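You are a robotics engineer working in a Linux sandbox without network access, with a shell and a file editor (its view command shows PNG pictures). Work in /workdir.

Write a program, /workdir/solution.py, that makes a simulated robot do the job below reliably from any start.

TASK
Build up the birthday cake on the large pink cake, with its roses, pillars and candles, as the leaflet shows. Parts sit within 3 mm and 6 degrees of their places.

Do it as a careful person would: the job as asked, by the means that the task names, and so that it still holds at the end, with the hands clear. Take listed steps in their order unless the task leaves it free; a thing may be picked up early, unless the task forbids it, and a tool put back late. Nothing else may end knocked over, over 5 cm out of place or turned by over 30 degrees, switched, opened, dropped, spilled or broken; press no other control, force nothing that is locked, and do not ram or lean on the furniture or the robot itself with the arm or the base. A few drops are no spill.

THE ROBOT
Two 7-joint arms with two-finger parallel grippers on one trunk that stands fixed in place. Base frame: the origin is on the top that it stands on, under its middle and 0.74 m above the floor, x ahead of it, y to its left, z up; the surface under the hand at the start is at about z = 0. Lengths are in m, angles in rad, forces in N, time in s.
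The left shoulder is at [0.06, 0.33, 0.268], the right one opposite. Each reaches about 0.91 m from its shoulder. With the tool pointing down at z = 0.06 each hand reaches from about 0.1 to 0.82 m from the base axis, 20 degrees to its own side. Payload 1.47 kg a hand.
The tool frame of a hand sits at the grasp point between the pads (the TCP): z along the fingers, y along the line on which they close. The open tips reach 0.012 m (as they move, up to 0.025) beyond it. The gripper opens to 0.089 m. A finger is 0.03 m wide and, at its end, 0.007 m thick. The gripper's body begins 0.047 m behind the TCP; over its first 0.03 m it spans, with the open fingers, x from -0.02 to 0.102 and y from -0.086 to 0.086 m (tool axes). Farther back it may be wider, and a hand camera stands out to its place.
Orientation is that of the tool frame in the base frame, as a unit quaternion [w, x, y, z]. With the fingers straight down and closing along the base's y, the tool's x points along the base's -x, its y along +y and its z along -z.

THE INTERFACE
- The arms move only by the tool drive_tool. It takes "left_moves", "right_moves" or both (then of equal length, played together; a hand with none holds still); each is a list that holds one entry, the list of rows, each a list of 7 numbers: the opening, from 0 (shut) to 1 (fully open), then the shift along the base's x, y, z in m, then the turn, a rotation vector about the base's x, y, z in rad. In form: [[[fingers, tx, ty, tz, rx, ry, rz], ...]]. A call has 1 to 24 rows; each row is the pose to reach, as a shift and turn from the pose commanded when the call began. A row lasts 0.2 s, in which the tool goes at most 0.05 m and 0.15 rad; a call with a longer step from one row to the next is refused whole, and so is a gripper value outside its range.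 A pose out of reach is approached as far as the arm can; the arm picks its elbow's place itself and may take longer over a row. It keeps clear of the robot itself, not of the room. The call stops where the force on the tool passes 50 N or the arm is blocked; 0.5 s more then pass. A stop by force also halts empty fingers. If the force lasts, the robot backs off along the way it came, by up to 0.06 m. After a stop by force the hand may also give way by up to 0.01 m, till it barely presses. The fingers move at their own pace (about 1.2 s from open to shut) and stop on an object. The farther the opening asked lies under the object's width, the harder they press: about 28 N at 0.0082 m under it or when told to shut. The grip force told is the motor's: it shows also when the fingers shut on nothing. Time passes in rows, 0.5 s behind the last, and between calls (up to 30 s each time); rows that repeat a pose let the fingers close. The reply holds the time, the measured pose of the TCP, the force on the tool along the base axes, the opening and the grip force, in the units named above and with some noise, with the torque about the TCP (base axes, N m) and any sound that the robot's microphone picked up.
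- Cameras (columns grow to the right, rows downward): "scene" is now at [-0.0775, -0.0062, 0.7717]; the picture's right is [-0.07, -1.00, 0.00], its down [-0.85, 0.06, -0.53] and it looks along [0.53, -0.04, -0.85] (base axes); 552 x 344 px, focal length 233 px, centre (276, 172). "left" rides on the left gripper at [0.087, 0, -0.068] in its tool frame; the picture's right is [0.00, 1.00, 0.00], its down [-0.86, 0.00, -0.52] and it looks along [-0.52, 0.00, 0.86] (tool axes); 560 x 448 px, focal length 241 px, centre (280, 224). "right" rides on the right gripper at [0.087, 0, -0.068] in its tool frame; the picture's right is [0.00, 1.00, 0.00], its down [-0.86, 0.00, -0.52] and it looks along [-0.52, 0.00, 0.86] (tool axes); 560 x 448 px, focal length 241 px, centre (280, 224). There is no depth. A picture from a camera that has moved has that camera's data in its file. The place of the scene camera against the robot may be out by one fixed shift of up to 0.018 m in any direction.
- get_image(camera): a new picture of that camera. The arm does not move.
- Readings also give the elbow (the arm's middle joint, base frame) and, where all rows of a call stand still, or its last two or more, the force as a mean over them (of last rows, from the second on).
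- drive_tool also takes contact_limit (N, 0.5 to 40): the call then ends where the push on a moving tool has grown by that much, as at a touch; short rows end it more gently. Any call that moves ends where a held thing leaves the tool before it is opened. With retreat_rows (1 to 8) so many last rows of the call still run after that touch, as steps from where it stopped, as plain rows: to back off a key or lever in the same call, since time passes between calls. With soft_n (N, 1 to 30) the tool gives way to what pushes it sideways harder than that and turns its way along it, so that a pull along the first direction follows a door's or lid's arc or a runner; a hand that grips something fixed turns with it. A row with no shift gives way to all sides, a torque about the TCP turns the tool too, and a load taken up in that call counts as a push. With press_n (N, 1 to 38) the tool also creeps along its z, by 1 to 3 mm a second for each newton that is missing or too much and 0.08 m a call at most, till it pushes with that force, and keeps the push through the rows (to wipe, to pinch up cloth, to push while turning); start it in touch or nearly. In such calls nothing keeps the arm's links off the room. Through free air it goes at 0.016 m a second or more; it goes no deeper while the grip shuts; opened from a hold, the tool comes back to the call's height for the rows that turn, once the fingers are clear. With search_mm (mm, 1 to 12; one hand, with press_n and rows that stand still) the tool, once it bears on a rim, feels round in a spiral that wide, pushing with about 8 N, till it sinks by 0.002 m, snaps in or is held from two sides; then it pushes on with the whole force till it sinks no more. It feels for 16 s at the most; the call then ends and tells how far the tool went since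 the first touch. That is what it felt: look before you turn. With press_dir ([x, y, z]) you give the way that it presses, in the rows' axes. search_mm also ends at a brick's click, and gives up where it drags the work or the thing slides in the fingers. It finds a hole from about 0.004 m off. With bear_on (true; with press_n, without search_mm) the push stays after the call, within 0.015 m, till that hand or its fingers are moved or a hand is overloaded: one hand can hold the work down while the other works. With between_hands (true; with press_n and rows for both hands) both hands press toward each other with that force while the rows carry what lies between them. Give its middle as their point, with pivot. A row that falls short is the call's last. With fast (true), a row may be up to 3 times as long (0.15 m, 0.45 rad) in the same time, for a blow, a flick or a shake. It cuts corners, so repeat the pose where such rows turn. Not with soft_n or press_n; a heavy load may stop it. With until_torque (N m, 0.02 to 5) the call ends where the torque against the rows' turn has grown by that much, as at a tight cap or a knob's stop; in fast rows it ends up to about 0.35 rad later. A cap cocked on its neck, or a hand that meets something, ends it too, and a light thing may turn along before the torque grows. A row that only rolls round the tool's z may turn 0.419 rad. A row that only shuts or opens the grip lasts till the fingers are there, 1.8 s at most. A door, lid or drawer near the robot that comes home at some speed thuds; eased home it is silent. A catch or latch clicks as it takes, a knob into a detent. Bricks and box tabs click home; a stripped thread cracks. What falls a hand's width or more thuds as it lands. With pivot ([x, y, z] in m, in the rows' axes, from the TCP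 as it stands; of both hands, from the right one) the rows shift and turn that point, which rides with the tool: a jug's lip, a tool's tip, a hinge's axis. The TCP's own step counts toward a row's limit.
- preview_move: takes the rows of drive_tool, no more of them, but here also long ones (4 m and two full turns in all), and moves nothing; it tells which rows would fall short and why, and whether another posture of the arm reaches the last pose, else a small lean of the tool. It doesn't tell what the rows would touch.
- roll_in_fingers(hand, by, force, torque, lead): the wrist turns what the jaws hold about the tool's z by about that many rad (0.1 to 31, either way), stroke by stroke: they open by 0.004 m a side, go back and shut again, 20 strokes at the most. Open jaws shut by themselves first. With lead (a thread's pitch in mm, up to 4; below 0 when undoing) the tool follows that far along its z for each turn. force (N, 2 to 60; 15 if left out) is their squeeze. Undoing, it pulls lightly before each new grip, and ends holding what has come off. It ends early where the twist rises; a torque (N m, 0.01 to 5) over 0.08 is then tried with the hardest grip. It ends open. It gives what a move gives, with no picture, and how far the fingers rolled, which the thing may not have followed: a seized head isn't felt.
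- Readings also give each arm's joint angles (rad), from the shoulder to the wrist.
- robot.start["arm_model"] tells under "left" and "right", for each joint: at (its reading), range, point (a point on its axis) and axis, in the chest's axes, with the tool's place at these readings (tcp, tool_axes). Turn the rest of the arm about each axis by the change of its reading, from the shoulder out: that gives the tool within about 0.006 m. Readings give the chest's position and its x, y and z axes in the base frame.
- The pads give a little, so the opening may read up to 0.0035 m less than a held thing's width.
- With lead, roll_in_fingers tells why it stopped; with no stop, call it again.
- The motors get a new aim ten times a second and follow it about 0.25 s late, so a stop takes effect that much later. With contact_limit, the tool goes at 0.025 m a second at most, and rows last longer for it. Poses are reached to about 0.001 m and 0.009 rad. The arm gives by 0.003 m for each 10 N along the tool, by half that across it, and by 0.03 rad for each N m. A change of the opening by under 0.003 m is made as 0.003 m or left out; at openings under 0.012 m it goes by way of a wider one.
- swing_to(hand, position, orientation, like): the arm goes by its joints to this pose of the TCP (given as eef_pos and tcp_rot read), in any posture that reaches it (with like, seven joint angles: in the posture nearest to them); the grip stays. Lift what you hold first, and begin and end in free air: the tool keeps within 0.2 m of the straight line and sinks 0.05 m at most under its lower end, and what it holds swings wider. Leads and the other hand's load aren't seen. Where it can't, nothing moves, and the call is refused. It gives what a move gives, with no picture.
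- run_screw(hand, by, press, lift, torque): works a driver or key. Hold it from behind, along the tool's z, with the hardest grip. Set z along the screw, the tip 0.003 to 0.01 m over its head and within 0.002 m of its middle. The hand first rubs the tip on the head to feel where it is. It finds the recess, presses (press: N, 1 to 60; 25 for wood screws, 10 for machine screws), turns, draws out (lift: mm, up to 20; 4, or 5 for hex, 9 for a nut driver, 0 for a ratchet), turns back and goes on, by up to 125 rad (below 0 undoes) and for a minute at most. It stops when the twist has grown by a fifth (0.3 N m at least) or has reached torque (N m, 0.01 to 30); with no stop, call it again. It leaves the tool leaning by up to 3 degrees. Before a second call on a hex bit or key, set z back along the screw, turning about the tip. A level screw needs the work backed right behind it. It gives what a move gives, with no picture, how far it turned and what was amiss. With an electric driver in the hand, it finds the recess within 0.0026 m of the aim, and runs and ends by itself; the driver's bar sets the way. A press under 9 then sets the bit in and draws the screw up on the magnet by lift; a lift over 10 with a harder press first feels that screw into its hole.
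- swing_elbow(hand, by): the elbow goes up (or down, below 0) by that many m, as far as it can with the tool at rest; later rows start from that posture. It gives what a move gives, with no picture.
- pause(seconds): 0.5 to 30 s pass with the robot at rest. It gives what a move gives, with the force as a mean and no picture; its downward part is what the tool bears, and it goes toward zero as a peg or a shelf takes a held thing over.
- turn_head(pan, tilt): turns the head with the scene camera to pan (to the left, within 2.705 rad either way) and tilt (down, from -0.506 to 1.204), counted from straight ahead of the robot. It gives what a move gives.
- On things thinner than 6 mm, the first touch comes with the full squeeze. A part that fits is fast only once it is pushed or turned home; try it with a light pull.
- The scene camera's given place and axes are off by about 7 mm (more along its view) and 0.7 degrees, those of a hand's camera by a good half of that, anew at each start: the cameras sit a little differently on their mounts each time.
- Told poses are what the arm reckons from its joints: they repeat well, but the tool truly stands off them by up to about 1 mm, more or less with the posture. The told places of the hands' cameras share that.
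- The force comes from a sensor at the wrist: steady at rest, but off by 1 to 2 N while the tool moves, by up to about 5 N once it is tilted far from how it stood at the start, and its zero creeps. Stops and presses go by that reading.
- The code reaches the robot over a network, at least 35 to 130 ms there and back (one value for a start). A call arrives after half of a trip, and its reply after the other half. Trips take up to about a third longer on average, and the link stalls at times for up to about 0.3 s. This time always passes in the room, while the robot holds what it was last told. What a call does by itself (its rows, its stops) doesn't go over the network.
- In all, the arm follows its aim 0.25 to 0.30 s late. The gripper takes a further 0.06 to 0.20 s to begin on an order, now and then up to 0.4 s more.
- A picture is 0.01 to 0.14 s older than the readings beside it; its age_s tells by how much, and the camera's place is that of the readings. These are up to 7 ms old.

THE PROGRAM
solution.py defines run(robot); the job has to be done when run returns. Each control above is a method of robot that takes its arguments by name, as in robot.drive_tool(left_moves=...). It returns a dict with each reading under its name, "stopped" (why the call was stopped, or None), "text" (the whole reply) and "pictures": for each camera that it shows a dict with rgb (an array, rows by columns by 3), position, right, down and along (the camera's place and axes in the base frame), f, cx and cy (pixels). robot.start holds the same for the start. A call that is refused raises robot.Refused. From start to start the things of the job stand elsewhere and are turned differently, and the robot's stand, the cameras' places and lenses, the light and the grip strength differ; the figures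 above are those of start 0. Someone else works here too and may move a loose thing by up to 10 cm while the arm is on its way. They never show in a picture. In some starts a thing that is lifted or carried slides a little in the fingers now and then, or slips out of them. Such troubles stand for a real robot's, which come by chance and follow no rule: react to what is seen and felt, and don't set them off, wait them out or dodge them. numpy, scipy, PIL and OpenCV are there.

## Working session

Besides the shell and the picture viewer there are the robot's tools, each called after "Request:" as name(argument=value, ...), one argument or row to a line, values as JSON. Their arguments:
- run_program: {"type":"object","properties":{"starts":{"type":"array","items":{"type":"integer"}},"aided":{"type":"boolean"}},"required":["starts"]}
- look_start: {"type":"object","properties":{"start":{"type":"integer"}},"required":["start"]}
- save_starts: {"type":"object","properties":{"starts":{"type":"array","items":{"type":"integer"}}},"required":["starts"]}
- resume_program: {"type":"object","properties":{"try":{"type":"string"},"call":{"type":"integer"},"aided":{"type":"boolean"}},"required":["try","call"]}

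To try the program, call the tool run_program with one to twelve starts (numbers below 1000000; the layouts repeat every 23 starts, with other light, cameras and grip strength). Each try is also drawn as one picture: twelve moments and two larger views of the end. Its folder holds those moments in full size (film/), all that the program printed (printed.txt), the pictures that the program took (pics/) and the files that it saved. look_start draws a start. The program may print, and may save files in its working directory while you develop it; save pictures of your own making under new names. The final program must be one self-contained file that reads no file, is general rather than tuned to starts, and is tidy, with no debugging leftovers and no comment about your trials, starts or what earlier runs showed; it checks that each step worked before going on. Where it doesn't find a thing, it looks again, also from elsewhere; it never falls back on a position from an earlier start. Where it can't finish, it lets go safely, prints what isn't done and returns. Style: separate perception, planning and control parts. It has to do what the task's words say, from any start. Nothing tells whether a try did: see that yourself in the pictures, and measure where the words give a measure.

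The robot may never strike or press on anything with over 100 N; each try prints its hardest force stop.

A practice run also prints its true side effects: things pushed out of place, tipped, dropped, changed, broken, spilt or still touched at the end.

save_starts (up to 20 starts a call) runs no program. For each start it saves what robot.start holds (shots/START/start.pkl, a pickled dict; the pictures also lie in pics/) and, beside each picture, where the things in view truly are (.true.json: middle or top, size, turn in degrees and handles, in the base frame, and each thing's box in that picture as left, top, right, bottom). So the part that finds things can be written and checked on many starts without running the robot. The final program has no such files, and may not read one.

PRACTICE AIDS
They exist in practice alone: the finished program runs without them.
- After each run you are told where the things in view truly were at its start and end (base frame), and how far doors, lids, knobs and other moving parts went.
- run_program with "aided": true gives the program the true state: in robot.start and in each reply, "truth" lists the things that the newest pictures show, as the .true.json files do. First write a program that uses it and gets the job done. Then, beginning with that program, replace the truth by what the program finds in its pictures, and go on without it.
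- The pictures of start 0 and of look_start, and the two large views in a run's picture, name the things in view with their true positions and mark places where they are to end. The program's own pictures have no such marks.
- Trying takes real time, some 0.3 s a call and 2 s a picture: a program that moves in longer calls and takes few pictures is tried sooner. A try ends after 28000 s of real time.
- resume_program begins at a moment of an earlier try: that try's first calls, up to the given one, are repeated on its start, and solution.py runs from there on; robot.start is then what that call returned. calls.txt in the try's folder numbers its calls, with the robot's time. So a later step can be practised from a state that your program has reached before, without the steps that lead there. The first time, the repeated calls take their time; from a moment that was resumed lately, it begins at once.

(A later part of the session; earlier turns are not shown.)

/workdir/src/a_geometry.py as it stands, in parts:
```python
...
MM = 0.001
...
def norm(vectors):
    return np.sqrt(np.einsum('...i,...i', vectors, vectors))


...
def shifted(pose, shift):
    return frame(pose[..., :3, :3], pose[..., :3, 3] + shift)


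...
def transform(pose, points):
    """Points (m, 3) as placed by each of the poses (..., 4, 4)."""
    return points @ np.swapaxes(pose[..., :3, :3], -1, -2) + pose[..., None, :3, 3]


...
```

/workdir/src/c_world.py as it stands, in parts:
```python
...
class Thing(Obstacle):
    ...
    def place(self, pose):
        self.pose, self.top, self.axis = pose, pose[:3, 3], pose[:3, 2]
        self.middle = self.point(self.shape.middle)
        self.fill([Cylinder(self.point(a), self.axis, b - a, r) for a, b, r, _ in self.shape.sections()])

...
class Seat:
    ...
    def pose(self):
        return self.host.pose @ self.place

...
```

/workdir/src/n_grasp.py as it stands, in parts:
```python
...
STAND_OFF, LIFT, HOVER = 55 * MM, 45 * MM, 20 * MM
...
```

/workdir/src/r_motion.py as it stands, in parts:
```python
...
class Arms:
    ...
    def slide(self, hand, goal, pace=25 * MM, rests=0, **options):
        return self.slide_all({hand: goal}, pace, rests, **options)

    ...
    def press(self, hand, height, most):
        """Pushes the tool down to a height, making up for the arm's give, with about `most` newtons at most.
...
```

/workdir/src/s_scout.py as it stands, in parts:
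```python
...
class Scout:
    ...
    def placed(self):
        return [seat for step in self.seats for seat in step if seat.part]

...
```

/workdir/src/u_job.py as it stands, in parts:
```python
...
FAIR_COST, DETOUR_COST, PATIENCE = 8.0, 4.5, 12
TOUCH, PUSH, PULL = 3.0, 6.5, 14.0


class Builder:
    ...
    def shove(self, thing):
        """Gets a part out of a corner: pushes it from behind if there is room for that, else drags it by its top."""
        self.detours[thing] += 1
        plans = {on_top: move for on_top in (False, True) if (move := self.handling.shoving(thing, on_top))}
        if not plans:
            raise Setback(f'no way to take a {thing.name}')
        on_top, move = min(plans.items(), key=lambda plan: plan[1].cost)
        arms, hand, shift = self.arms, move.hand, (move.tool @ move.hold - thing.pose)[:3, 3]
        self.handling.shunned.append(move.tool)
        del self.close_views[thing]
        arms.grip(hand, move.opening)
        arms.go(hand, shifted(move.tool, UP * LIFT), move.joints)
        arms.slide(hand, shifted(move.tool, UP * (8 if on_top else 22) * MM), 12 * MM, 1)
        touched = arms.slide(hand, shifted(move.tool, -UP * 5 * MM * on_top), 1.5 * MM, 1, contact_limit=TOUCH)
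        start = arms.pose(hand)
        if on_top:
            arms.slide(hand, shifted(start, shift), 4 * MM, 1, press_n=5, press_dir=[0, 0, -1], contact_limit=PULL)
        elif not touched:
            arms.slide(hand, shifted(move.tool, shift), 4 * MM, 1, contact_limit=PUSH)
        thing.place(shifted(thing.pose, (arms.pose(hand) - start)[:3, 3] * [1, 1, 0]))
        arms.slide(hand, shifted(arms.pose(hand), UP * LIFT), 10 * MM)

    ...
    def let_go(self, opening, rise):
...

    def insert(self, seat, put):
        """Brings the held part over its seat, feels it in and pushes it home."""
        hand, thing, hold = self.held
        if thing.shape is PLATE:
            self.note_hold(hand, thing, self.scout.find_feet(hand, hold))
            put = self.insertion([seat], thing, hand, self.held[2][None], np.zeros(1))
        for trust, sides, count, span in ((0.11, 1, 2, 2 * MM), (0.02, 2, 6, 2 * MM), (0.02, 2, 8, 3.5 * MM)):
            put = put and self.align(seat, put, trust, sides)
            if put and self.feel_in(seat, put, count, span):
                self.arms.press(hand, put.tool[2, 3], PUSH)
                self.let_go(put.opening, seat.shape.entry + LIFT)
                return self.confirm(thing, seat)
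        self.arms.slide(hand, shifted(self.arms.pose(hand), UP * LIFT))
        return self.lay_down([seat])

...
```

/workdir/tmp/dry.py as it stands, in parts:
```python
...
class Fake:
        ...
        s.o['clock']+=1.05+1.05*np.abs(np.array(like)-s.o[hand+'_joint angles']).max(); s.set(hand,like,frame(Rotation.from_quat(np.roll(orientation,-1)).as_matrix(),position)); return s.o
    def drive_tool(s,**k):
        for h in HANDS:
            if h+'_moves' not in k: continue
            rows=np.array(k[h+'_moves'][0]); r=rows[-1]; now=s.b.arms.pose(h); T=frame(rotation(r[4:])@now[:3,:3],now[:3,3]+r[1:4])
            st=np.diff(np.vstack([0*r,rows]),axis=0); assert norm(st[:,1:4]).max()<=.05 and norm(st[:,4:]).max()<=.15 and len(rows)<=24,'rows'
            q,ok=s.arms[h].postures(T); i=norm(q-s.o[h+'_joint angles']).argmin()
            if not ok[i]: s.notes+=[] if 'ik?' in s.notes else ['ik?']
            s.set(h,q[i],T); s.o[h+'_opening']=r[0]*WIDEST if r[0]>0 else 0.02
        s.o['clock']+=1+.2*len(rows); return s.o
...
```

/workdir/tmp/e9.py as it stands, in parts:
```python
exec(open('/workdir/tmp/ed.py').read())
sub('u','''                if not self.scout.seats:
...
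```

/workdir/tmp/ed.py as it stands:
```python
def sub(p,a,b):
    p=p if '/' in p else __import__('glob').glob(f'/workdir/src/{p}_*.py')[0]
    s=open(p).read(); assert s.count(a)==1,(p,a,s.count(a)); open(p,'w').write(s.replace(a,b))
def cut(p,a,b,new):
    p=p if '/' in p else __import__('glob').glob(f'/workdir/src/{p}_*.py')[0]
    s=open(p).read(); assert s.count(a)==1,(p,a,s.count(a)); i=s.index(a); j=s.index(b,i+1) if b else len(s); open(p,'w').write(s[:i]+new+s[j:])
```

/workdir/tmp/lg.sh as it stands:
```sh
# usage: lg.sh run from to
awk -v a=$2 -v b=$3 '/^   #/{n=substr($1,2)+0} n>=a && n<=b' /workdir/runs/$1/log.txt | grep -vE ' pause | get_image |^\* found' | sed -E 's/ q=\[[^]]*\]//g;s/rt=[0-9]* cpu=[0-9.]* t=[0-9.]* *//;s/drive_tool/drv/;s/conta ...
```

```bash
cd /workdir && for s in 24 39 35; do awk '/^== STATE [0-9]+ small/{p=1} /NOTE SMALL/{p=0} p' runs/022_start$s/log.txt | grep -vE ' pause | get_image |swing_to|^\* found' | sed -E 's/ q=\[[^]]*\]//g;s/rt=[0-9]* cpu=[0-9.]* t=[0-9.]* *//;s/drive_tool/drv/;s/contact_limit/cl/;s/ +/ /g;s/ w=[0-9.]*//g' | cut -c1-200; done | head -90; sed -n '/class Bearer\|Bearer/p' tmp/dev.py
```

```text
== STATE 483 small cake 1 t=711.2 rt=1765
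* offset left 486 [ 0.1 0.4 -0.4] 0.34 0.42 d=0.22 el=40
* offset right 489 [-0.7 0.8 1.2] 0.3 0.39 d=0.22 el=40
* spike [ 0. 0. -110.] at [ 0.463 -0.022 0.146] err [-0.4 -0.6 -1.8] tilt 0/0
* motion [-1.3 0.2 0. ] -0.2 fit 0.47
* locate small cake at [0.219 0.146 0.066] err [-0. -0.4 -0.5] tilt 0/0
* cradle ['l b-30 t30 w72 c3.3', 'r b30 t30 w86 c2.1']
 #496 drv left n=1 d=[0. 0. 0.] p=[0.2213, 0.2661, 0.1216] F=[-0.2, 0.63, -0.47]
 #497 drv right n=1 d=[0. 0. 0.] p=[0.4835, -0.1816, 0.2271] F=[1.19, 0.45, -0.16]
 #504 drv cl=5 left n=6 d=[ 0.1 -15.2 -25.9] p=[0.2211, 0.2391, 0.0572] F=[0.16, 0.46, -0.37] right n=6 d=[ -3.1 14.7 -26.3] p=[0.2402, 0.0613, 0.0526] F=[1.14, 0.18, 0.06]
 #505 drv cl=5 left n=11 d=[ -0.4 -12.3 -21.7] p=[0.2209, 0.2269, 0.0359] F=[0.09, 0.26, -0.18] right n=11 d=[ -3.6 12.1 -21.1] p=[0.2365, 0.0736, 0.0318] F=[0.84, 0.58, 0.13]
* weight -0.04 [ 0.08 0.26 -0.13] [0.86 0.59 0.17]
 #507 drv cl=14 left n=13 d=[ 0.5 -10.1 -0.4] p=[0.2221, 0.2186, 0.0348] F=[-0.18, 6.73, -0.33] right n=13 d=[-1.3 9.8 -0.3] p=[0.235, 0.0808, 0.0299] F=[1.34, -6.54, -0.88]
 #508 drv left n=8 d=[ 0. 0. 14.] p=[0.222, 0.218, 0.0485] F=[-0.1, 3.6, -1.8] right n=8 d=[ 0. 0. 14.] p=[0.2348, 0.0819, 0.0439] F=[1.5, -2.8, -1.7]
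* weight 3.56 [-0.14 3.4 -1.85] [ 1.36 -2.59 -1.67] at [0.219 0.146 0.079] err [-0.1 -0.2 1.3] tilt 0/0
 #510 drv left n=9 d=[ 1.000e-01 -3.000e-01 1.513e+02] p=[0.2206, 0.2176, 0.2] F=[-0.2, 4.5, -1.9] right n=9 d=[ 1.000e-01 -3.000e-01 1.515e+02] p=[0.2347, 0.0814, 0.1951] F=[1.5, -4.2, -1.9]
 #511 drv left n=16 d=[ 2.443e+02 -1.670e+02 1.000e-01] p=[0.4658, 0.0516, 0.199] F=[0.0, 3.4, -1.9] right n=16 d=[ 244.4 -167. -0. ] p=[0.4799, -0.0857, 0.196] F=[0.9, -2.5, -1.7]
 #512 drv left n=7 d=[ -0.5 -0.4 -30.4] p=[0.4655, 0.0511, 0.1691] F=[0.0, 3.2, -1.5] right n=7 d=[ -0.8 -0.4 -30.3] p=[0.4793, -0.0851, 0.1661] F=[1.1, -2.6, -1.7]
* weight 3.35 [-0.05 3.15 -1.62] [ 0.99 -2.53 -1.69] at [ 0.463 -0.021 0.201] err [-0.1 -0.1 0.7] tilt 0/1
 #514 drv cl=5 left n=13 d=[ 0. -0. -13.5] p=[0.4654, 0.0504, 0.1555] F=[0.1, 3.2, -1.7] right n=13 d=[ 0. -0. -13.5] p=[0.479, -0.0852, 0.1527] F=[1.3, -2.6, -2.0]
* weight 3.54 [ 0.09 3.21 -1.79] [ 1.15 -2.72 -1.71] at [ 0.463 -0.021 0.187] err [-0.3 -0.5 1.2] tilt 0/1
 #516 drv cl=5 left n=21 d=[ -0. -0. -20.] p=[0.4656, 0.05, 0.1372] F=[-0.3, 2.6, -0.1] right n=21 d=[ -0. -0. -20.] p=[0.4793, -0.0847, 0.133] F=[1.4, -2.5, -0.6]
 #517 drv left n=12 d=[-1.1 10.7 1. ] p=[0.4641, 0.06, 0.1379] F=[-0.1, 0.3, -0.5] right n=12 d=[ 1.5 -9.9 1.4] p=[0.4799, -0.0944, 0.1347] F=[1.2, 0.4, -0.1]
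 #518 drv left n=7 d=[ 0.9 28.3 47.8] p=[0.4652, 0.0882, 0.1857] F=[0.0, 0.2, -0.5] right n=7 d=[ 7.5 -26.8 47.4] p=[0.4879, -0.1212, 0.1823] F=[1.1, 0.6, -0.4]
* MOVED small white cake [0.219 0.146 0.066] [ 0.463 -0.021 0.17 ] 0 None
* motion [ 1.1 -1. 0.5] -1.6 fit 0.56
* locate small cake at [ 0.464 -0.023 0.169] err [ 0.7 -1.6 -1.3] tilt 0/0
== STATE 555 small cake 1 t=831.6 rt=1965
* offset left 558 [-0.1 0.1 -0. ] 0.3 0.36 d=0.22 el=40
* offset right 561 [-0.2 0.1 0.3] 0.32 0.39 d=0.22 el=40
* spike [ 0. 0. -110.] at [ 0.463 -0.032 0.147] err [-0.4 -0.5 -0.6] tilt 0/0
* motion [ 0.4 -0.4 0. ] 0.1 fit 0.56
* locate small cake at [0.215 0.131 0.066] err [-0.7 -0.3 -0.5] tilt 0/0
* cradle ['l b-36 t36 w72 c3.6', 'r b30 t30 w86 c2.2']
 #568 drv left n=1 d=[0. 0. 0.] p=[0.2043, 0.1519, 0.217] F=[0.24, 0.51, 1.93]
 #569 drv right n=1 d=[0. 0. 0.] p=[0.4715, -0.1873, 0.2177] F=[-0.59, -0.14, 0.29]
 #574 drv cl=5 left n=6 d=[ 0. -17.4 -24.5] p=[0.2154, 0.2284, 0.0559] F=[-0.18, -0.12, -0.14] right n=6 d=[ -2.8 14.2 -25.8] p=[0.2301, 0.0447, 0.0533] F=[-0.58, 0.17, 0.29]
 #575 drv cl=5 left n=11 d=[ -0.3 -15.4 -20.1] p=[0.2152, 0.2126, 0.0358] F=[-0.38, -0.21, -0.13] right n=11 d=[ -1.8 12.8 -21.8] p=[0.2288, 0.0579, 0.0313] F=[-0.49, 0.0, 0.39]
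* weight -0.41 [-0.41 -0.19 -0.07] [-0.49 0.01 0.48]
 #577 drv cl=14 left n=12 d=[ 0.5 -9.7 0. ] p=[0.2166, 0.2047, 0.0358] F=[-1.09, 6.86, -0.55] right n=12 d=[-1.7 9.5 0.1] p=[0.2269, 0.0645, 0.0301] F=[0.33, -6.52, 0.42]
 #578 drv left n=9 d=[ 0. -0. 14.] p=[0.2164, 0.204, 0.0497] F=[-0.8, 3.7, -1.3] right n=9 d=[ 0. 0. 14.] p=[0.2273, 0.0652, 0.0437] F=[0.2, -3.6, -1.5]
* weight 3.42 [-0.85 3.17 -1.46] [ 0.19 -3.17 -1.55] at [0.215 0.131 0.079] err [-0.9 0.6 0.1] tilt 0/3
 #580 drv left n=9 d=[5.000e-01 1.000e-01 1.528e+02] p=[0.2162, 0.2036, 0.2027] F=[-0.3, 2.4, -1.4] right n=9 d=[-1.000e-01 0.000e+00 1.528e+02] p=[0.2268, 0.0655, 0.1966] F=[-0.3, -2.6, -1.6]
 #581 drv left n=16 d=[ 247.8 -162.1 -0.6] p=[0.4641, 0.042, 0.2012] F=[-0.6, 2.5, -1.4] right n=16 d=[ 247.7 -162.1 -0.7] p=[0.4746, -0.0961, 0.1973] F=[-0.2, -2.7, -1.4]
 #582 drv left n=7 d=[ -0.1 -0.5 -30.9] p=[0.4637, 0.041, 0.1703] F=[-0.5, 2.1, -1.0] right n=7 d=[ -0.1 -0.5 -30.7] p=[0.4745, -0.0962, 0.166] F=[-0.2, -2.5, -1.4]
* weight 3.17 [-0.46 2.13 -1.24] [-0.11 -2.5 -1.52] at [ 0.462 -0.032 0.201] err [-0.6 -0.6 1.1] tilt 0/5
 #584 drv cl=5 left n=12 d=[ 0. -0. -12.6] p=[0.4636, 0.0407, 0.1581] F=[-0.6, 2.0, -1.3] right n=12 d=[ 0. 0. -12.6] p=[0.4746, -0.0963, 0.154] F=[-0.1, -2.0, -1.3]
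* weight 3.23 [-0.59 2.06 -1.38] [-0.16 -2.07 -1.44] at [ 0.463 -0.032 0.189] err [-0.5 0.2 0.1] tilt 0/5
 #586 drv cl=5 left n=22 d=[ 0. -0. -20.7] p=[0.4641, 0.0409, 0.1377] F=[-1.0, 2.5, -1.5] right n=22 d=[ 0. 0. -20.7] p=[0.4753, -0.0964, 0.1334] F=[0.3, -2.4, 0.2]
 #587 drv left n=12 d=[-0.7 10.7 1.3] p=[0.4638, 0.0517, 0.1387] F=[-0.1, -0.1, -0.2] right n=12 d=[ 1.1 -9.4 0.9] p=[0.4757, -0.1053, 0.1344] F=[-0.3, 0.4, 0.3]
 #588 drv left n=7 d=[-0.4 32.2 44.8] p=[0.4636, 0.0831, 0.1841] F=[-0.2, -0.3, -0.2] right n=7 d=[ 5.5 -27.7 47.5] p=[0.4802, -0.1328, 0.1813] F=[-0.6, 0.3, 0.2]
* MOVED small white cake [0.216 0.131 0.066] [ 0.464 -0.031 0.17 ] 0 None
* motion [ 0.9 0.3 -0.2] 1.8 fit 0.6
* locate small cake at [ 0.464 -0.031 0.169] err [-0.5 -0.2 -0.8] tilt 0/0
== STATE 573 small cake 1 t=852.1 rt=2028
* offset left 576 [ 0.3 -0.3 -0. ] 0.28 0.36 d=0.22 el=40
* offset right 579 [ 0.4 -0.1 -0.3] 0.32 0.39 d=0.22 el=40
* spike [ 0. 0. -110.] at [ 0.451 -0.032 0.148] err [ 0.2 -0.2 -0.4] tilt 0/0
* motion [-0.4 0.6 -0. ] 0.1 fit 0.57
* locate small cake at [0.204 0.131 0.065] err [ 0.6 -0.3 -0.5] tilt 0/0
* cradle ['l b-30 t30 w55 c3.7', 'r b-36 t36 w86 c3.2']
 #586 drv left n=1 d=[0. 0. 0.] p=[0.1984, 0.1523, 0.2162] F=[0.9, -0.68, -0.27]
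 #587 drv right n=1 d=[0. 0. 0.] p=[0.4651, -0.1847, 0.2323] F=[-0.79, -0.47, -0.24]
 #594 drv cl=5 left n=6 d=[ -1.6 -15. -26.1] p=[0.2116, 0.2298, 0.0603] F=[0.35, -0.9, -0.08] right n=6 d=[ -0.8 17.8 -24.5] p=[0.203, 0.0415, 0.0524] F=[-0.63, -0.27, -0.01]
 #595 drv cl=5 left n=11 d=[ -0.6 -12.1 -21.4] p=[0.2109, 0.2176, 0.039] F=[0.4, -1.07, 0.03] right n=11 d=[ 0.7 14.2 -20.4] p=[0.204, 0.0551, 0.0321] F=[-0.7, -0.51, -0.05]
* weight -0.09 [ 0.33 -1. 0.1 ] [-0.73 -0.46 -0.01]
 #597 drv cl=14 left n=13 d=[-0.5 -9.9 -0.1] p=[0.2109, 0.2095, 0.0389] F=[-0.15, 6.02, 0.28] right n=13 d=[-0. 10.6 -0.2] p=[0.2035, 0.0634, 0.0302] F=[-0.23, -7.44, -0.16]
 #598 drv left n=9 d=[-0. 0. 14.] p=[0.211, 0.2084, 0.0526] F=[0.1, 1.5, -1.8] right n=9 d=[-0. 0. 14.] p=[0.2032, 0.0645, 0.0443] F=[-0.5, -3.0, -2.0]
* weight 3.87 [ 0.17 1.38 -1.75] [-0.64 -2.8 -2.03] at [0.204 0.131 0.08 ] err [0.5 0.6 0.6] tilt 0/0
 #600 drv left n=9 d=[1.000e-01 0.000e+00 1.525e+02] p=[0.21, 0.2093, 0.2048] F=[0.4, 3.0, -1.9] right n=9 d=[ 0. 0. 152.6] p=[0.2034, 0.0646, 0.1974] F=[-0.7, -4.3, -1.6]
 #601 drv left n=16 d=[ 247.7 -163.3 -0.3] p=[0.4582, 0.0463, 0.2042] F=[0.3, 2.3, -1.6] right n=16 d=[ 2.478e+02 -1.633e+02 1.000e-01] p=[0.4511, -0.0984, 0.1975] F=[-1.0, -3.5, -1.8]
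 #602 drv left n=7 d=[ 0. -0.3 -30.2] p=[0.4584, 0.0451, 0.1737] F=[0.1, 1.7, -1.6] right n=7 d=[ -0.2 -0.3 -30.1] p=[0.4515, -0.0987, 0.1678] F=[-0.5, -2.9, -1.7]
* weight 3.3 [ 0.18 1.48 -1.58] [-0.64 -2.86 -1.63] at [ 0.451 -0.033 0.202] err [0.4 0.5 2. ] tilt 0/1
 #604 drv cl=5 left n=13 d=[ 0. 0. -13.4] p=[0.4584, 0.0451, 0.1613] F=[0.1, 1.6, -1.7] right n=13 d=[ 0. 0. -13.4] p=[0.4514, -0.0974, 0.1542] F=[-0.4, -3.0, -1.5]
* weight 3.33 [ 0.13 1.45 -1.67] [-0.52 -3.02 -1.57] at [ 0.452 -0.032 0.189] err [0.6 0.1 2.2] tilt 0/0
 #606 drv cl=5 left n=22 d=[ -0. 0. -20.6] p=[0.4588, 0.045, 0.1413] F=[-0.1, 1.3, 0.0] right n=22 d=[ -0. 0. -20.6] p=[0.4514, -0.0977, 0.1341] F=[-0.5, -2.9, -1.2]
 #607 drv left n=12 d=[ 0.4 10.9 0.8] p=[0.4587, 0.0549, 0.1415] F=[0.1, -1.3, -0.2] right n=12 d=[ 0.3 -10.4 1.6] p=[0.4516, -0.1076, 0.1356] F=[-0.9, -0.3, 0.0]
 #608 drv left n=8 d=[ 2.9 28.5 48.1] p=[0.4626, 0.0838, 0.1902] F=[0.3, -1.2, -0.3] right n=8 d=[ 0.2 -32.7 44.7] p=[0.4518, -0.1407, 0.1806] F=[-0.8, -0.3, -0.1]
* MOVED small white cake [0.203 0.131 0.066] [ 0.451 -0.033 0.17 ] 0 None
* motion [-0.2 -0.7 -0.5] 1.3 fit 0.55
* locate small cake at [ 0.451 -0.033 0.169] err [-0. 0.2 -0.9] tilt 0/0
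hook(Bearer,'weight',after=lambda r,b:log('* weight',round(r,2),b.arms.force('left'),b.arms.force('right'),*([vs(SMALL_CAKE,b.pose())] if b.holds else [])))
```

```bash
cd /workdir && python - <<'EOF'
exec(open('/workdir/tmp/ed.py').read())
sub('u',"""                self.arms.press(hand, put.tool[2, 3], PUSH)
                self.let_go(put.opening, seat.shape.entry + LIFT)
""","""                self.use_play(hand, seat)
                self.arms.press(hand, put.tool[2, 3], PUSH)
                self.let_go(put.opening, seat.shape.entry + LIFT)
""")
sub('u','''    def insert(self, seat, put):''','''    def use_play(self, hand, seat):
        """Shifts a part within the play of its hole, to make up for the small cake standing a little off its place."""
        for base in self.scout.placed():
            if base.part is seat.host:
                miss = min((transform(base.pose, base.shape.holes) - seat.mouth) * [1, 1, 0], key=norm)
                self.arms.slide(hand, shifted(self.arms.pose(hand), miss * min(0.4, PLAY / norm(miss))))

    def insert(self, seat, put):''')
sub('u',"TOUCH, PUSH, PULL = 3.0, 6.5, 14.0\n","TOUCH, PUSH, PULL = 3.0, 6.5, 14.0\nPLAY = 0.7 * MM\n")
EOF
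cat src/n_grasp.py
```

```text
# ======================================================================================
# Planning: taking parts and putting them down
# ======================================================================================

LEAST_GAP = 1.3 * MM
STAND_OFF, LIFT, HOVER = 55 * MM, 45 * MM, 20 * MM
Move = collections.namedtuple('Move', 'cost hand hold opening tool joints')
Move.__doc__ = """A hand's pose at a part, the part's pose in the hand, and the postures from there back to free air."""


def spins(count):
    return frame(about(2, np.linspace(0, 2 * np.pi, count, endpoint=False)))


def backed(tools, distances):
    """The tool poses (n, 4, 4), drawn back along the fingers by each of the distances."""
    return tools[:, None] @ frame(origin=-np.outer(distances, UP))


def drawn_back(tool, distance):
    return shifted(tool, -distance * tool[:3, 2])


def raised(poses, heights):
    return shifted(poses[:, None], np.outer(heights, UP))


@functools.cache
def holds_of(shape):
    """Ways to pinch a shape: its poses in the tool frame, the widths between the pads, and their costs."""
    pitch, depth, across, inset = grid(np.radians(np.arange(-170, 181, 10)), shape.grips,
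                                       np.array([-9, 0, 9]) * MM, [min(4.5 * MM, shape.radius - 2 * MM), 8 * MM, 13 * MM]).T
    widths = np.round(2 * shape.radius_at(depth), 4)
    tips, axes = finger_reach(widths), about(1, pitch)
    holds = frame(axes, np.c_[across, 0 * across, tips - inset] - axes[..., 2] * depth[:, None])
    levels = np.linspace(0, shape.length, 73)
    line = transform(holds, np.outer(levels, UP))
    within = np.minimum(PAD_HALF_WIDTH - np.abs(line[..., 0]), tips[:, None] - line[..., 2])
    excess = 2 * shape.radius_at(levels) - widths[:, None]
    bearing = np.where(np.abs(excess) < 1.2 * MM, np.clip(within, 0, 7 * MM), 0)
    costs = 0.6 * ramp(bearing.max(1), 7 * MM, 4 * MM) + 0.4 * ramp(bearing.sum(1) * levels[1], 6e-5, 1e-5)
    costs += 0.6 * ramp(widths, 0.6 * shape.radius_at(shape.grips[0]) * 2, 0)
    usable = ~((within > -3 * MM) & (excess > 1.5 * MM)).any(1) & (line[..., 2].min(1) > -28 * MM)
    return holds[usable], widths[usable], costs[usable]


def endwise_holds(shape):
    """The same for holds with one pad on either end, which serve to fetch a part out of a corner."""
    across, inset = grid(np.array([-10, -5, 0, 5, 10]) * MM, np.array([5, 8]) * MM).T
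    origins = np.c_[across, np.full(len(inset), shape.length / 2), finger_reach(shape.length) - inset]
    return frame(about(0, np.pi / 2), origins), np.full(len(inset), shape.length), 1.5 + ramp(np.abs(across), 0, 15 * MM)


def pinched(hold, shape):
    """The hold that results when the pads shut on a part: it comes to lie midway between them."""
    endwise = abs(hold[1, 2]) > 0.7
    axis = unit(hold[:3, 2] * ([0, 1, 0] if endwise else [1, 0, 1]))
    depth = shape.length / 2 if endwise else np.clip((UP * finger_reach(0.02) - hold[:3, 3]) @ hold[:3, 2], 0, shape.length)
    axes = axes_along(axis, UP if endwise else np.cross([0, 1, 0], axis))
    return frame(axes, (hold[:3, 3] + hold[:3, 2] * depth) * [1, 0, 1] - axis * depth)


def release_opening(shape, holds):
    """How far the fingers open to leave a part in each of the holds."""
    endwise = np.abs(holds[..., 1, 2]) > 0.7
    return np.where(endwise, shape.length, 2 * shape.radius_at(shape.grips).max()) + 9 * MM


def probes(seat, tool, count, span):
    """Motions by which to try a seat: none at first, then small ones round the aim. The plate is turned as well."""
    along = azimuth_of(tool[:3, 1]) + np.pi / 2
    motions = frame(origin=span * direction(along + np.radians([0, 180, 60, 240, 120, 300])))
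    if seat.shape is PLATE:
        turns = seat.pose @ frame(about(2, np.array([1.3, -1.3]) * span / norm(FEET[0, :2]))) @ inverse(seat.pose)
        motions = np.concatenate([turns, motions])
    return [frame(), *motions[:count]]


class Handling:
    """Chooses how to take a part so that it can also be put where it has to go.

    So that a way that has failed is not chosen over and over, `whim` blurs the costs, and moves
    near the tool poses in `shunned` cost extra.
    """

    def __init__(self, planner):
        self.planner, self.world = planner, planner.world
        self.whim, self.shunned = 0.0, []

    def rate(self, hand, paths, openings, ignore):
        """Which paths (n, k, 4, 4) the hand can follow: indices, joints (m, k, 7), and costs for want of room.

        A path's first pose is its tightest.
        """
        index, gaps = np.arange(len(paths)), np.full(len(paths), World.ROOM)
        for step in range(paths.shape[1]):
            for opening in np.unique(openings[index]):
                rows, body = index[openings[index] == opening], hand_balls(opening)
                room = self.world.clearance(transform(paths[rows, step], body[:, :3]), body[:, 3], ignore)
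                gaps[rows] = np.minimum(gaps[rows], room)
            index = index[gaps[index] >= LEAST_GAP]
        kept, joints = self.planner.tracks(hand, paths[index])
        index = index[kept]
        for end in (0, -1):
            if len(index):
                room = self.planner.clearance(hand, joints[:, end], hand_balls(WIDEST)[-40:], None, ignore)
                index, joints = index[room > 4 * MM], joints[room > 4 * MM]
        tightness = 2 * ramp(gaps[index], 4 * MM, LEAST_GAP) + 0.8 * ramp(gaps[index], 10 * MM, 3 * MM)
        return index, joints, tightness + strain(joints).max(1, initial=0)

    def cheapest(self, hand, holds, kinds, paths, openings, costs, count, ignore=()):
        """Up to `count` moves of different kinds, cheapest first; each path comes with its hold, kind, opening and cost."""
        tools = paths[:, 0]
        costs = costs + 0.5 * (1 + tools[:, 2, 2]) + 1.5 * self.planner.crowding(hand, tools)
        costs += self.planner.random.normal(0, self.whim, len(costs))
        for tool in self.shunned:
            unlike = norm((tools - tool)[:, :3, 3]) + 0.03 * angle_between(tools[:, :3, 2], tool[:3, 2])
            costs += 3 * ramp(unlike, 18 * MM, 6 * MM)
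        lowest = transform(tools, hand_balls(openings.min())[::12, :3])[..., 2].min(1)
        order = np.flatnonzero((tools[:, 2, 2] < 0.1) & (lowest > 0))
        order, best = order[np.argsort(costs[order])], {}
        for batch in np.split(order, range(300, len(order), 300)) if len(order) else ():
            if len(best) >= count and costs[batch[0]] + 0.5 > sorted(move.cost for move in best.values())[count - 1]:
                break
            batch = batch[self.planner.arms[hand].postures(tools[batch])[1].any(-1)]
            for i, joints, extra in zip(*self.rate(hand, paths[batch], openings[batch], ignore)):
                i = batch[i]
                if kinds[i] not in best or costs[i] + extra < best[kinds[i]].cost:
                    best[kinds[i]] = Move(costs[i] + extra, hand, holds[i], openings[i], tools[i], joints)
        return sorted(best.values(), key=lambda move: move.cost)[:count]

    def picks(self, hand, thing, holds, widths, costs, count):
        """The cheapest moves that take the thing in one of the holds."""
        number, spin, slack = grid(range(len(holds)), range(24), [0, 1]).T
        tools = thing.pose @ spins(24)[spin] @ inverse(holds)[number]
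        paths = np.concatenate([backed(tools, [0, 12 * MM, 28 * MM]), raised(tools, [LIFT]), backed(tools, [STAND_OFF])], 1)
        openings = np.minimum(widths[number] + np.array([6.5, 15])[slack] * MM, WIDEST)
        return self.cheapest(hand, holds[number], number, paths, openings, costs[number] + 0.4 * (1 - slack), count)

    def eased(self, hand, tool, pick):
        """The pose for a pick after a last look: the given one, or one as near to it as there is room for."""
        turned = frame(pick.tool[:3, :3], tool[:3, 3] + (tool - pick.tool)[:3, 2] * finger_reach(pick.opening))
        tools = np.vstack([[tool, turned], raised(turned[None], [0.7 * MM, 1.5 * MM])[0], [pick.tool]])
        index = self.rate(hand, backed(tools, [0, 12 * MM]), np.full(len(tools), pick.opening), ())[0]
        return tools[index.min()] if len(index) else turned

    def puts(self, hand, thing, holds, hold_costs, goals, costs, rise, count=1):
        """The cheapest moves that bring the thing down to different goals in one of the holds."""
        number, goal = grid(range(len(holds)), range(len(goals))).T
        paths = raised(goals[goal] @ inverse(holds)[number], [0, rise / 3, rise])
        openings = release_opening(thing.shape, holds)[number]
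        return self.cheapest(hand, holds[number], goal, paths, openings, hold_costs[number] + costs[goal], count, [thing])

    def insertion(self, hand, thing, holds, hold_costs, seats, now=None):
        """A move into one of the seats, or None: all the way if there is room for the fingers, else far enough to stand.

        Seats far from the robot are favoured, as the near ones would bar the way to them. If the
        thing's pose is given as `now`, it is turned about its axis as little as may be.
        """
        entry, poses = thing.shape.entry, np.array([seat.pose for seat in seats])
        if now is not None and thing.shape is not PLATE:
            poses = frame(axes_along(-UP, now[:3, 0]), poses[:, :3, 3])
        goals = (poses[:, None] @ spins(4 if thing.shape is PLATE else 24)).reshape(-1, 4, 4)
        costs = 20 * thing.shape.length * ramp(goals[:, 0, 3] - poses[:, 0, 3].max(), 0, -0.06)
        if now is not None:
            costs += 1.5 * np.sqrt(angle_between(goals[:, :3, 0], now[:3, 0] * [1, 1, 0]))
        shorts = np.array([0, entry - 11 * MM] if entry > 15 * MM else [0])
        costs = np.add.outer(costs, 0.9 * (shorts > 0)).ravel()
        goals = raised(goals, shorts).reshape(-1, 4, 4)
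        return next(iter(self.puts(hand, thing, holds, hold_costs, goals, costs, entry + LIFT)), None)

    def tamping(self, thing, seat):
        """A move that sets the shut fingers of either hand on top of a part in its seat, or None."""
        holds = frame(about(1, np.radians([0, 20, -20])), UP * finger_reach(0))
        number, spin = grid(range(len(holds)), range(24)).T
        paths = raised((seat.pose @ spins(24))[spin] @ inverse(holds)[number], [0, LIFT / 3, LIFT])
        moves = [move for hand in HANDS
                 for move in self.cheapest(hand, holds[number], number, paths, np.zeros(len(paths)), 2.0 * (number > 0), 1, [thing])]
        return min(moves, key=lambda move: move.cost, default=None)

    def layings(self, hand, thing, holds, hold_costs, spots, count):
        """Moves that leave the thing at one of the spots: lying if the hold allows that, the plate on its feet."""
        shape = thing.shape
        slopes = [-np.pi / 2] if shape is PLATE else [0, 0.45, -0.45, -0.9, -1.4]
        spot, heading, slope, roll = grid(range(len(spots)), np.arange(8) * np.pi / 4, slopes, np.arange(4) * np.pi / 2).T
        places = spots[spot.astype(int)]
        axes = direction(azimuth_of(places - self.planner.arms[hand].shoulder) + heading, slope)
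        lowest = (np.outer(np.sin(slope), shape.depths) - np.outer(np.cos(slope), shape.radii)).min(1) - shape.feet
        tops = places - axes * [1, 1, 0] * shape.length / 2 + np.outer(1.5 * MM - lowest, UP)
        goals = frame(axes_along(axes, direction(heading, 1.5)) @ about(2, roll), tops)
        return self.puts(hand, thing, holds, hold_costs, goals, 2 * np.abs(slope) + 0.03 * spot, LIFT, count)

    def free_spots(self, hand, board, thing, count=8):
        """Roomy places on the mat or just beside it that suit the hand, best first."""
        spots = transform(board, grid(np.arange(-0.38, 0.39, 0.02), np.arange(-0.22, 0.11, 0.02), [0]))
        level = np.stack([level_under(spots + 0.04 * way, [self.world.mat()]) for way in circle(8)])
        spots = (spots * [1, 1, 0] + level[0, :, None] * UP)[np.ptp(level, axis=0) == 0]
        room = self.world.room(spots + 0.02 * UP, [thing])
        span = norm((spots - self.planner.arms[hand].shoulder)[:, :2])
        room -= max(thing.shape.radius - 0.015, 0)
        costs = ramp(room, 0.09, 0.04) + 3 * np.abs(span - 0.48) + 10 * (room < 0.045)
        costs += 3 * ramp(norm((spots - transform(board, STAND_PLACE[None]))[:, :2]), 0.2, 0.14)
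        chosen = []
        while len(chosen) < count:
            chosen.append(spots[costs.argmin()])
            costs = costs + 2 * ramp(norm(spots - chosen[-1]), 0.06, 0)
        return np.array(chosen)

    def ways_out(self, thing):
        """Level shifts that take a part from its corner into the open without running into anything, and their costs."""
        headings, lengths = circle(24) @ self.world.mat().axes.T, np.arange(19) * 12 * MM
        shifts = (headings[:, None] * lengths[:, None]).reshape(-1, 3)
        balls = thing.shape.balls(thing.pose)
        gaps = self.world.clearance(balls[:, :3] + shifts[:, None], balls[:, 3], [thing]).reshape(len(headings), -1)
        levels = level_under(thing.middle + shifts, [self.world.mat()]).reshape(gaps.shape)
        passable = (gaps > np.minimum(gaps[:, :1], 0) - 3 * MM) & (levels == levels[:, :1])
        line = thing.top + np.outer(np.linspace(0, thing.shape.length, 5), thing.axis)
        room = self.world.room(line + shifts[:, None], [thing]).min(1) - thing.shape.radius
        useful = np.logical_and.accumulate(passable, 1).ravel() & (room > max(room[0], 0) + 5 * MM)
        return shifts[useful], (4 * ramp(room, 30 * MM, 0) + 12 * norm(shifts))[useful]

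    def tips_behind(self, thing, shifts):
        """Ways to set shut fingers behind a part, to push it along the shifts: the shift's number, tool, opening and cost."""
        floor = level_under(thing.middle, [self.world.mat()])
        heights = np.arange(floor + 3 * MM, max(thing.middle[2] + 0.3 * thing.shape.radius, floor + 4 * MM), 5 * MM)[:3]
        way, turn, lean, height, aside = grid(range(len(shifts)), np.arange(4) * np.pi / 2, [0, 0.35, -0.35],
                                              heights, np.array([0, 3, -3]) * MM).T
        ahead, balls = unit(shifts[way.astype(int)]), thing.shape.balls(thing.pose)
        rear = (ahead @ (thing.middle - balls[:, :3]).T + balls[:, 3]).max(1) + PAD_HALF_WIDTH * (1.2 + np.abs(lean))
        tips = thing.middle * [1, 1, 0] - ahead * rear[:, None] + np.cross(UP, ahead) * aside[:, None]
        tips[:, 2] = height + PAD_HALF_WIDTH * np.abs(np.sin(lean))
        tools = upright(tips, azimuth_of(ahead) + turn) @ frame(about(1, lean)) @ frame(origin=-UP * finger_reach(0))
        costs = 60 * (height - floor) + 100 * np.abs(aside) + np.abs(np.cos(turn)) + 2 * np.abs(lean)
        return way.astype(int), tools, 0 * way, costs

    def tips_on_top(self, thing, shifts):
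        """The same for finger tips that are set on top of a part, to drag it."""
        depth = min(thing.shape.grips, key=lambda grip: abs(grip - thing.shape.middle))
        radius = thing.shape.radius_at(depth)
        way, gap, flip, lean = grid(range(len(shifts)), [1, 0], [0, np.pi], [0, 0.3, -0.3]).T
        openings = np.round(gap * radius, 3) * (radius > 6 * MM)
        touch = thing.point(depth) + np.outer(np.sqrt(radius ** 2 - openings ** 2 / 4), UP)
        tips = np.c_[PAD_HALF_WIDTH * np.sign(lean), 0 * lean, -finger_reach(openings)]
        tools = upright(touch, azimuth_of(thing.axis) + flip) @ frame(about(1, lean)) @ frame(origin=tips)
        return way.astype(int), tools, openings, 5 - gap + 3 * np.abs(lean)

    def shoving(self, thing, on_top):
        """A move that pushes or drags a part out of a corner, or None. Its hold tells where the part is to end."""
        shifts, costs = self.ways_out(thing)
        if not len(shifts):
            return None
        way, tools, openings, extra = (self.tips_on_top if on_top else self.tips_behind)(thing, shifts)
        paths = np.concatenate([shifted(tools[:, None], shifts[way, None] * np.linspace(0, 1, 7)[:, None]),
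                                raised(shifted(tools, shifts[way]), [LIFT]), raised(tools, [LIFT])], 1)
        holds = inverse(tools) @ shifted(thing.pose, shifts[way])
        moves = [move for hand in HANDS for move in self.cheapest(hand, holds, way, paths, openings, costs[way] + extra, 1, [thing])]
        return min(moves, key=lambda move: move.cost, default=None)

    def paired(self, thing, onward, inserting):
        """The cheapest pick, by either hand, and the put that `onward(hand, holds, costs)` finds for it; or None."""
        holds, widths, costs = holds_of(thing.shape)
        if not inserting:
            holds, widths, costs = map(np.concatenate, zip(holds_of(thing.shape), endwise_holds(thing.shape)))
        pitches = angle_between(holds[:, :3, 2], UP)
        apt = pitches < (1.65 if inserting else np.inf)
        costs = costs + 0.5 * (pitches if inserting else np.abs(pitches - np.pi / 2))
        for count in (25, len(holds)):
            pairs = []
            for hand in HANDS:
                picks = self.picks(hand, thing, holds[apt], widths[apt], costs[apt], count)
                put = picks and onward(hand, np.array([pick.hold for pick in picks]), np.array([pick.cost for pick in picks]))
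                pairs += [(pick, put) for pick in picks if put and (pick.hold == put.hold).all()]
            if pairs:
                return min(pairs, key=lambda pair: pair[1].cost)
        return None
```

```bash
cd /workdir && ls src tmp | head -150 && wc -l src/*.py
```

```text
src:
a_geometry.py
b_robot.py
c_world.py
d_view.py
e_scene.py
f_cakes.py
g_parts.py
h_marks.py
m_plan.py
n_grasp.py
o_cradle.py
r_motion.py
s_scout.py
t_bear.py
u_job.py
z_run.py

tmp:
all.sh
base.py
build.sh
cal0.pkl
cal1.pkl
cal11.pkl
cal13.pkl
cal18.pkl
cal19.pkl
cal2.pkl
cal3.pkl
cal4.pkl
cal6.pkl
cal7.pkl
cal9.pkl
cand.pkl
dev.py
devlog.py
dry.py
e.py
e1.py
e10.py
e2.py
e3.py
e4.py
e5.py
e6.py
e7.py
e8.py
e9.py
ed.py
exp_survey.py
fake.py
g_old.py
geo.py
insp.py
kin.py
l0.png
l1.png
lay0.pkl
lay1.pkl
lay11.pkl
lay13.pkl
lay18.pkl
lay19.pkl
lay2.pkl
lay3.pkl
lay4.pkl
lay6.pkl
lay7.pkl
lay9.pkl
lg.sh
load.py
m.png
m2.png
mont.py
mos.npy
o1
o1.txt
o2
o2.txt
parts0.pkl
parts1.pkl
parts11.pkl
parts13.pkl
parts18.pkl
parts19.pkl
parts2.pkl
parts3.pkl
parts4.pkl
parts6.pkl
parts7.pkl
parts9.pkl
planeview.py
r0.py
r1.py
r2.py
res.sh
s.png
src_bak1
src_bak2
src_bak3
src_bak4
sum.py
sw.pkl
t1.py
t10.py
t11.py
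t12.py
t13.py
t14.py
t15.py
t16.py
t17.py
t2.py
t20.py
t21.py
t22.py
t23.py
t24.py
t25.py
t26.py
t27.py
t28.py
t29.py
t3.py
t30.py
t31.py
t32.py
t33.py
t34.py
t35.py
t36.py
t37.py
t38.py
t39.py
t4.py
t40.py
t41.py
t42.py
t43.py
t44.py
t45.py
t46.py
t47.py
t48.py
t49.py
t5.py
t50.py
t51.py
t52.py
   205 src/a_geometry.py
   135 src/b_robot.py
   261 src/c_world.py
   143 src/d_view.py
    72 src/e_scene.py
   108 src/f_cakes.py
   188 src/g_parts.py
   117 src/h_marks.py
   201 src/m_plan.py
   277 src/n_grasp.py
    83 src/o_cradle.py
   212 src/r_motion.py
   331 src/s_scout.py
    99 src/t_bear.py
   355 src/u_job.py
     9 src/z_run.py
  2796 total
```

```bash
cd /workdir && cat tmp/all.sh tmp/build.sh && cat tmp/dry.py | head -80
```

```text
cd /workdir; export OMP_NUM_THREADS=1 OPENBLAS_NUM_THREADS=1; (python3 $1 0 1 2 3 4 6 > tmp/o1.txt 2>&1 & python3 $1 7 9 11 13 18 19 > tmp/o2.txt 2>&1; wait); cat tmp/o1.txt tmp/o2.txt
#!/bin/bash
# usage: build.sh [extra files]  -> solution.py
cd /workdir; cat src/[a-x]_*.py "$@" > solution.py; python3 -m py_compile solution.py && wc -l solution.py
# dry run of the planning: kinematic robot, perception replaced by the world's own belief
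exec(open('/workdir/tmp/load.py').read())
import traceback
SH={s.name:s for s in (PLATE,*ROSES.values(),CANDLE,PILLAR,HOLDER,BIG_CAKE,SMALL_CAKE)}
class Refused(Exception): pass
class Fake:
    Refused=Refused
    def __init__(s,st):
        s.start=st; s.o=dict(st); s.arms={h:Arm(st,h) for h in HANDS}; s.n=0
    def set(s,h,q,T=None):
        if T is None: T=s.arms[h].forward(np.array([q]))[0][0]
        s.o=dict(s.o); s.o[h+'_joint angles']=list(q); s.o[h+'_eef_pos']=T[:3,3].tolist(); s.o[h+'_tcp_rot']=np.roll(Rotation.from_matrix(T[:3,:3]).as_quat(),1).tolist(); s.o['stopped']=None; s.n+=1
    def swing_to(s,hand,position,orientation,like):
        s.o['clock']+=1.05+1.05*np.abs(np.array(like)-s.o[hand+'_joint angles']).max(); s.set(hand,like,frame(Rotation.from_quat(np.roll(orientation,-1)).as_matrix(),position)); return s.o
    def drive_tool(s,**k):
        for h in HANDS:
            if h+'_moves' not in k: continue
            rows=np.array(k[h+'_moves'][0]); r=rows[-1]; now=s.b.arms.pose(h); T=frame(rotation(r[4:])@now[:3,:3],now[:3,3]+r[1:4])
            st=np.diff(np.vstack([0*r,rows]),axis=0); assert norm(st[:,1:4]).max()<=.05 and norm(st[:,4:]).max()<=.15 and len(rows)<=24,'rows'
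            q,ok=s.arms[h].postures(T); i=norm(q-s.o[h+'_joint angles']).argmin()
            if not ok[i]: s.notes+=[] if 'ik?' in s.notes else ['ik?']
            s.set(h,q[i],T); s.o[h+'_opening']=r[0]*WIDEST if r[0]>0 else 0.02
        s.o['clock']+=1+.2*len(rows); return s.o
    def pause(s,seconds): s.o['clock']+=1.1; return s.o
class FV:
    def __init__(s,pose,hand): s.pose=pose; s.eye=pose[:3,3]; s.hand=hand
    def past(s,*a): return s
def picture(arms,hand): arms.robot.o['clock']+=1; return FV(arms.pose(hand)@MOUNT,hand)
Arms.picture=picture
Scout.check=lambda s,t,v:None
Scout.register=lambda s,v,*a,**k:v
Scout.locate=Scout.check_spike=lambda *a:None
Bearer.weight=lambda s:0. if not s.holds else 3.
Arms.rest=lambda s:None
Fitter.refine=lambda s,pose,*a,**k:(pose,1,.5)
def height_over_seat(v,seat): return 0,.5
def fit_held(sh,v,p,*a): return p
def turn_to_feet(v,p):
    r=G["b"].arms.robot; r.notes.append(f"feet{len(v)} {np.round(p[:3,3],2)} el{[round(float(unit(x.eye-p[:3,3]+UP*.034)[2]),2) for x in v]} d{[round(float(norm(x.eye-p[:3,3])),2) for x in v]} q6 {r.o[v[0].hand+'_joint angles'][5]:.1f}"); return p@frame(about(2,.6)),.5
_ins=Scout.inspect
def inspect(s,t): G['t']=t; return _ins(s,t)
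Scout.inspect=inspect; G={}
def find_parts(*a): return [(.5,G['t'])]
def desc(m): return f'{m.hand[0]} {"E" if abs(m.hold[1,2])>.7 else "b"}{np.degrees(np.arctan2(m.hold[0,2],m.hold[2,2])):.0f} t{np.degrees(angle_between(m.tool[:3,2],-UP)):.0f} c{m.cost:.1f}'
_ld=Builder.lay_down
def lay_down(b,seats):
    t=b.held[1]; _ld(b,seats); t.place(frame(axes_along(t.axis*[1,1,0],UP),t.top*[1,1,0]+UP*(level_under(t.top,b.world.platforms(t.top,0)[:1])+t.shape.radius))); b.arms.robot.notes.append('LAY')
Builder.lay_down=lay_down
_dr=Builder.shove
def drag(b,t): b.arms.robot.notes.append('DRAG'); _dr(b,t)
Builder.shove=drag
_pc=plan_cradle
def plan_cradle(*a):
    r=_pc(*a); G['b'].arms.robot.notes.append(str(r and [(round(m.cost,1),m.opening) for m in r.moves]).replace('np.float64','')); return r
_rt=Planner.route
def route(s,hand,a,b,body,rival):
    r=_rt(s,hand,a,b,body,rival)
    if r is None: G['b'].arms.robot.notes.append(f'noroute[{hand[0]} {np.round(a,1)}>{np.round(b,1)} ends{np.round(s.clearance(hand,np.array([a,b]),body,rival),3)}]')
    return r
if 'v' in sys.argv or 1: Planner.route=route
def setup(s):
    d=laid(s); r=Fake(d['start']); b=r.b=Builder(r); w=b.world; w.items[:]=[d['world'].items[1],d['world'].items[0]]+d['world'].items[2:]; w.floor=0
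    for n,p in pickle.load(open(f'tmp/parts{s}.pkl','rb'))[2:21]: w.add(Thing(SH[n],p))
    sc=b.scout; sc.mat=d['mat']; sc.board=d['board']; sc.cake,sc.small=w.things()[:2]; sc.seats=seats_of(sc.cake,sc.small); r.notes=[]; G['b']=b; return b
def dry(s):
    b=setup(s); r=b.arms.robot; t0=time.time(); out=[]; sh=np.mean([a.shoulder for a in b.planner.arms.values()],0)
    for step in b.scout.seats:
        while free:=[x for x in step if not x.part]:
            r.notes=[]
            try:
                for _ in range(5):
                    if not any(x.part for x in free): b.advance(free)
                if not any(x.part for x in free): raise Setback('loop')
            except Setback as e:
                r.notes.append(f'FAIL {e} @'+'>'.join(f.name for f in traceback.extract_tb(e.__traceback__)[2:]))
                if 'dbg' in sys.argv: return b,free
                if b.held: t=b.held[1]; h=b.held[0]; b.forget_hold(); b.world.add(t); r.o[h+'_opening']=.03
                else: t=b.scout.loose(free[0].shape)[-1]
                seat=min((x for x in free if x.shape is t.shape),key=lambda x:norm(x.mouth-t.top)); t.place(seat.pose); seat.part=t
            seat=[x for x in free if x.part][0]
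```

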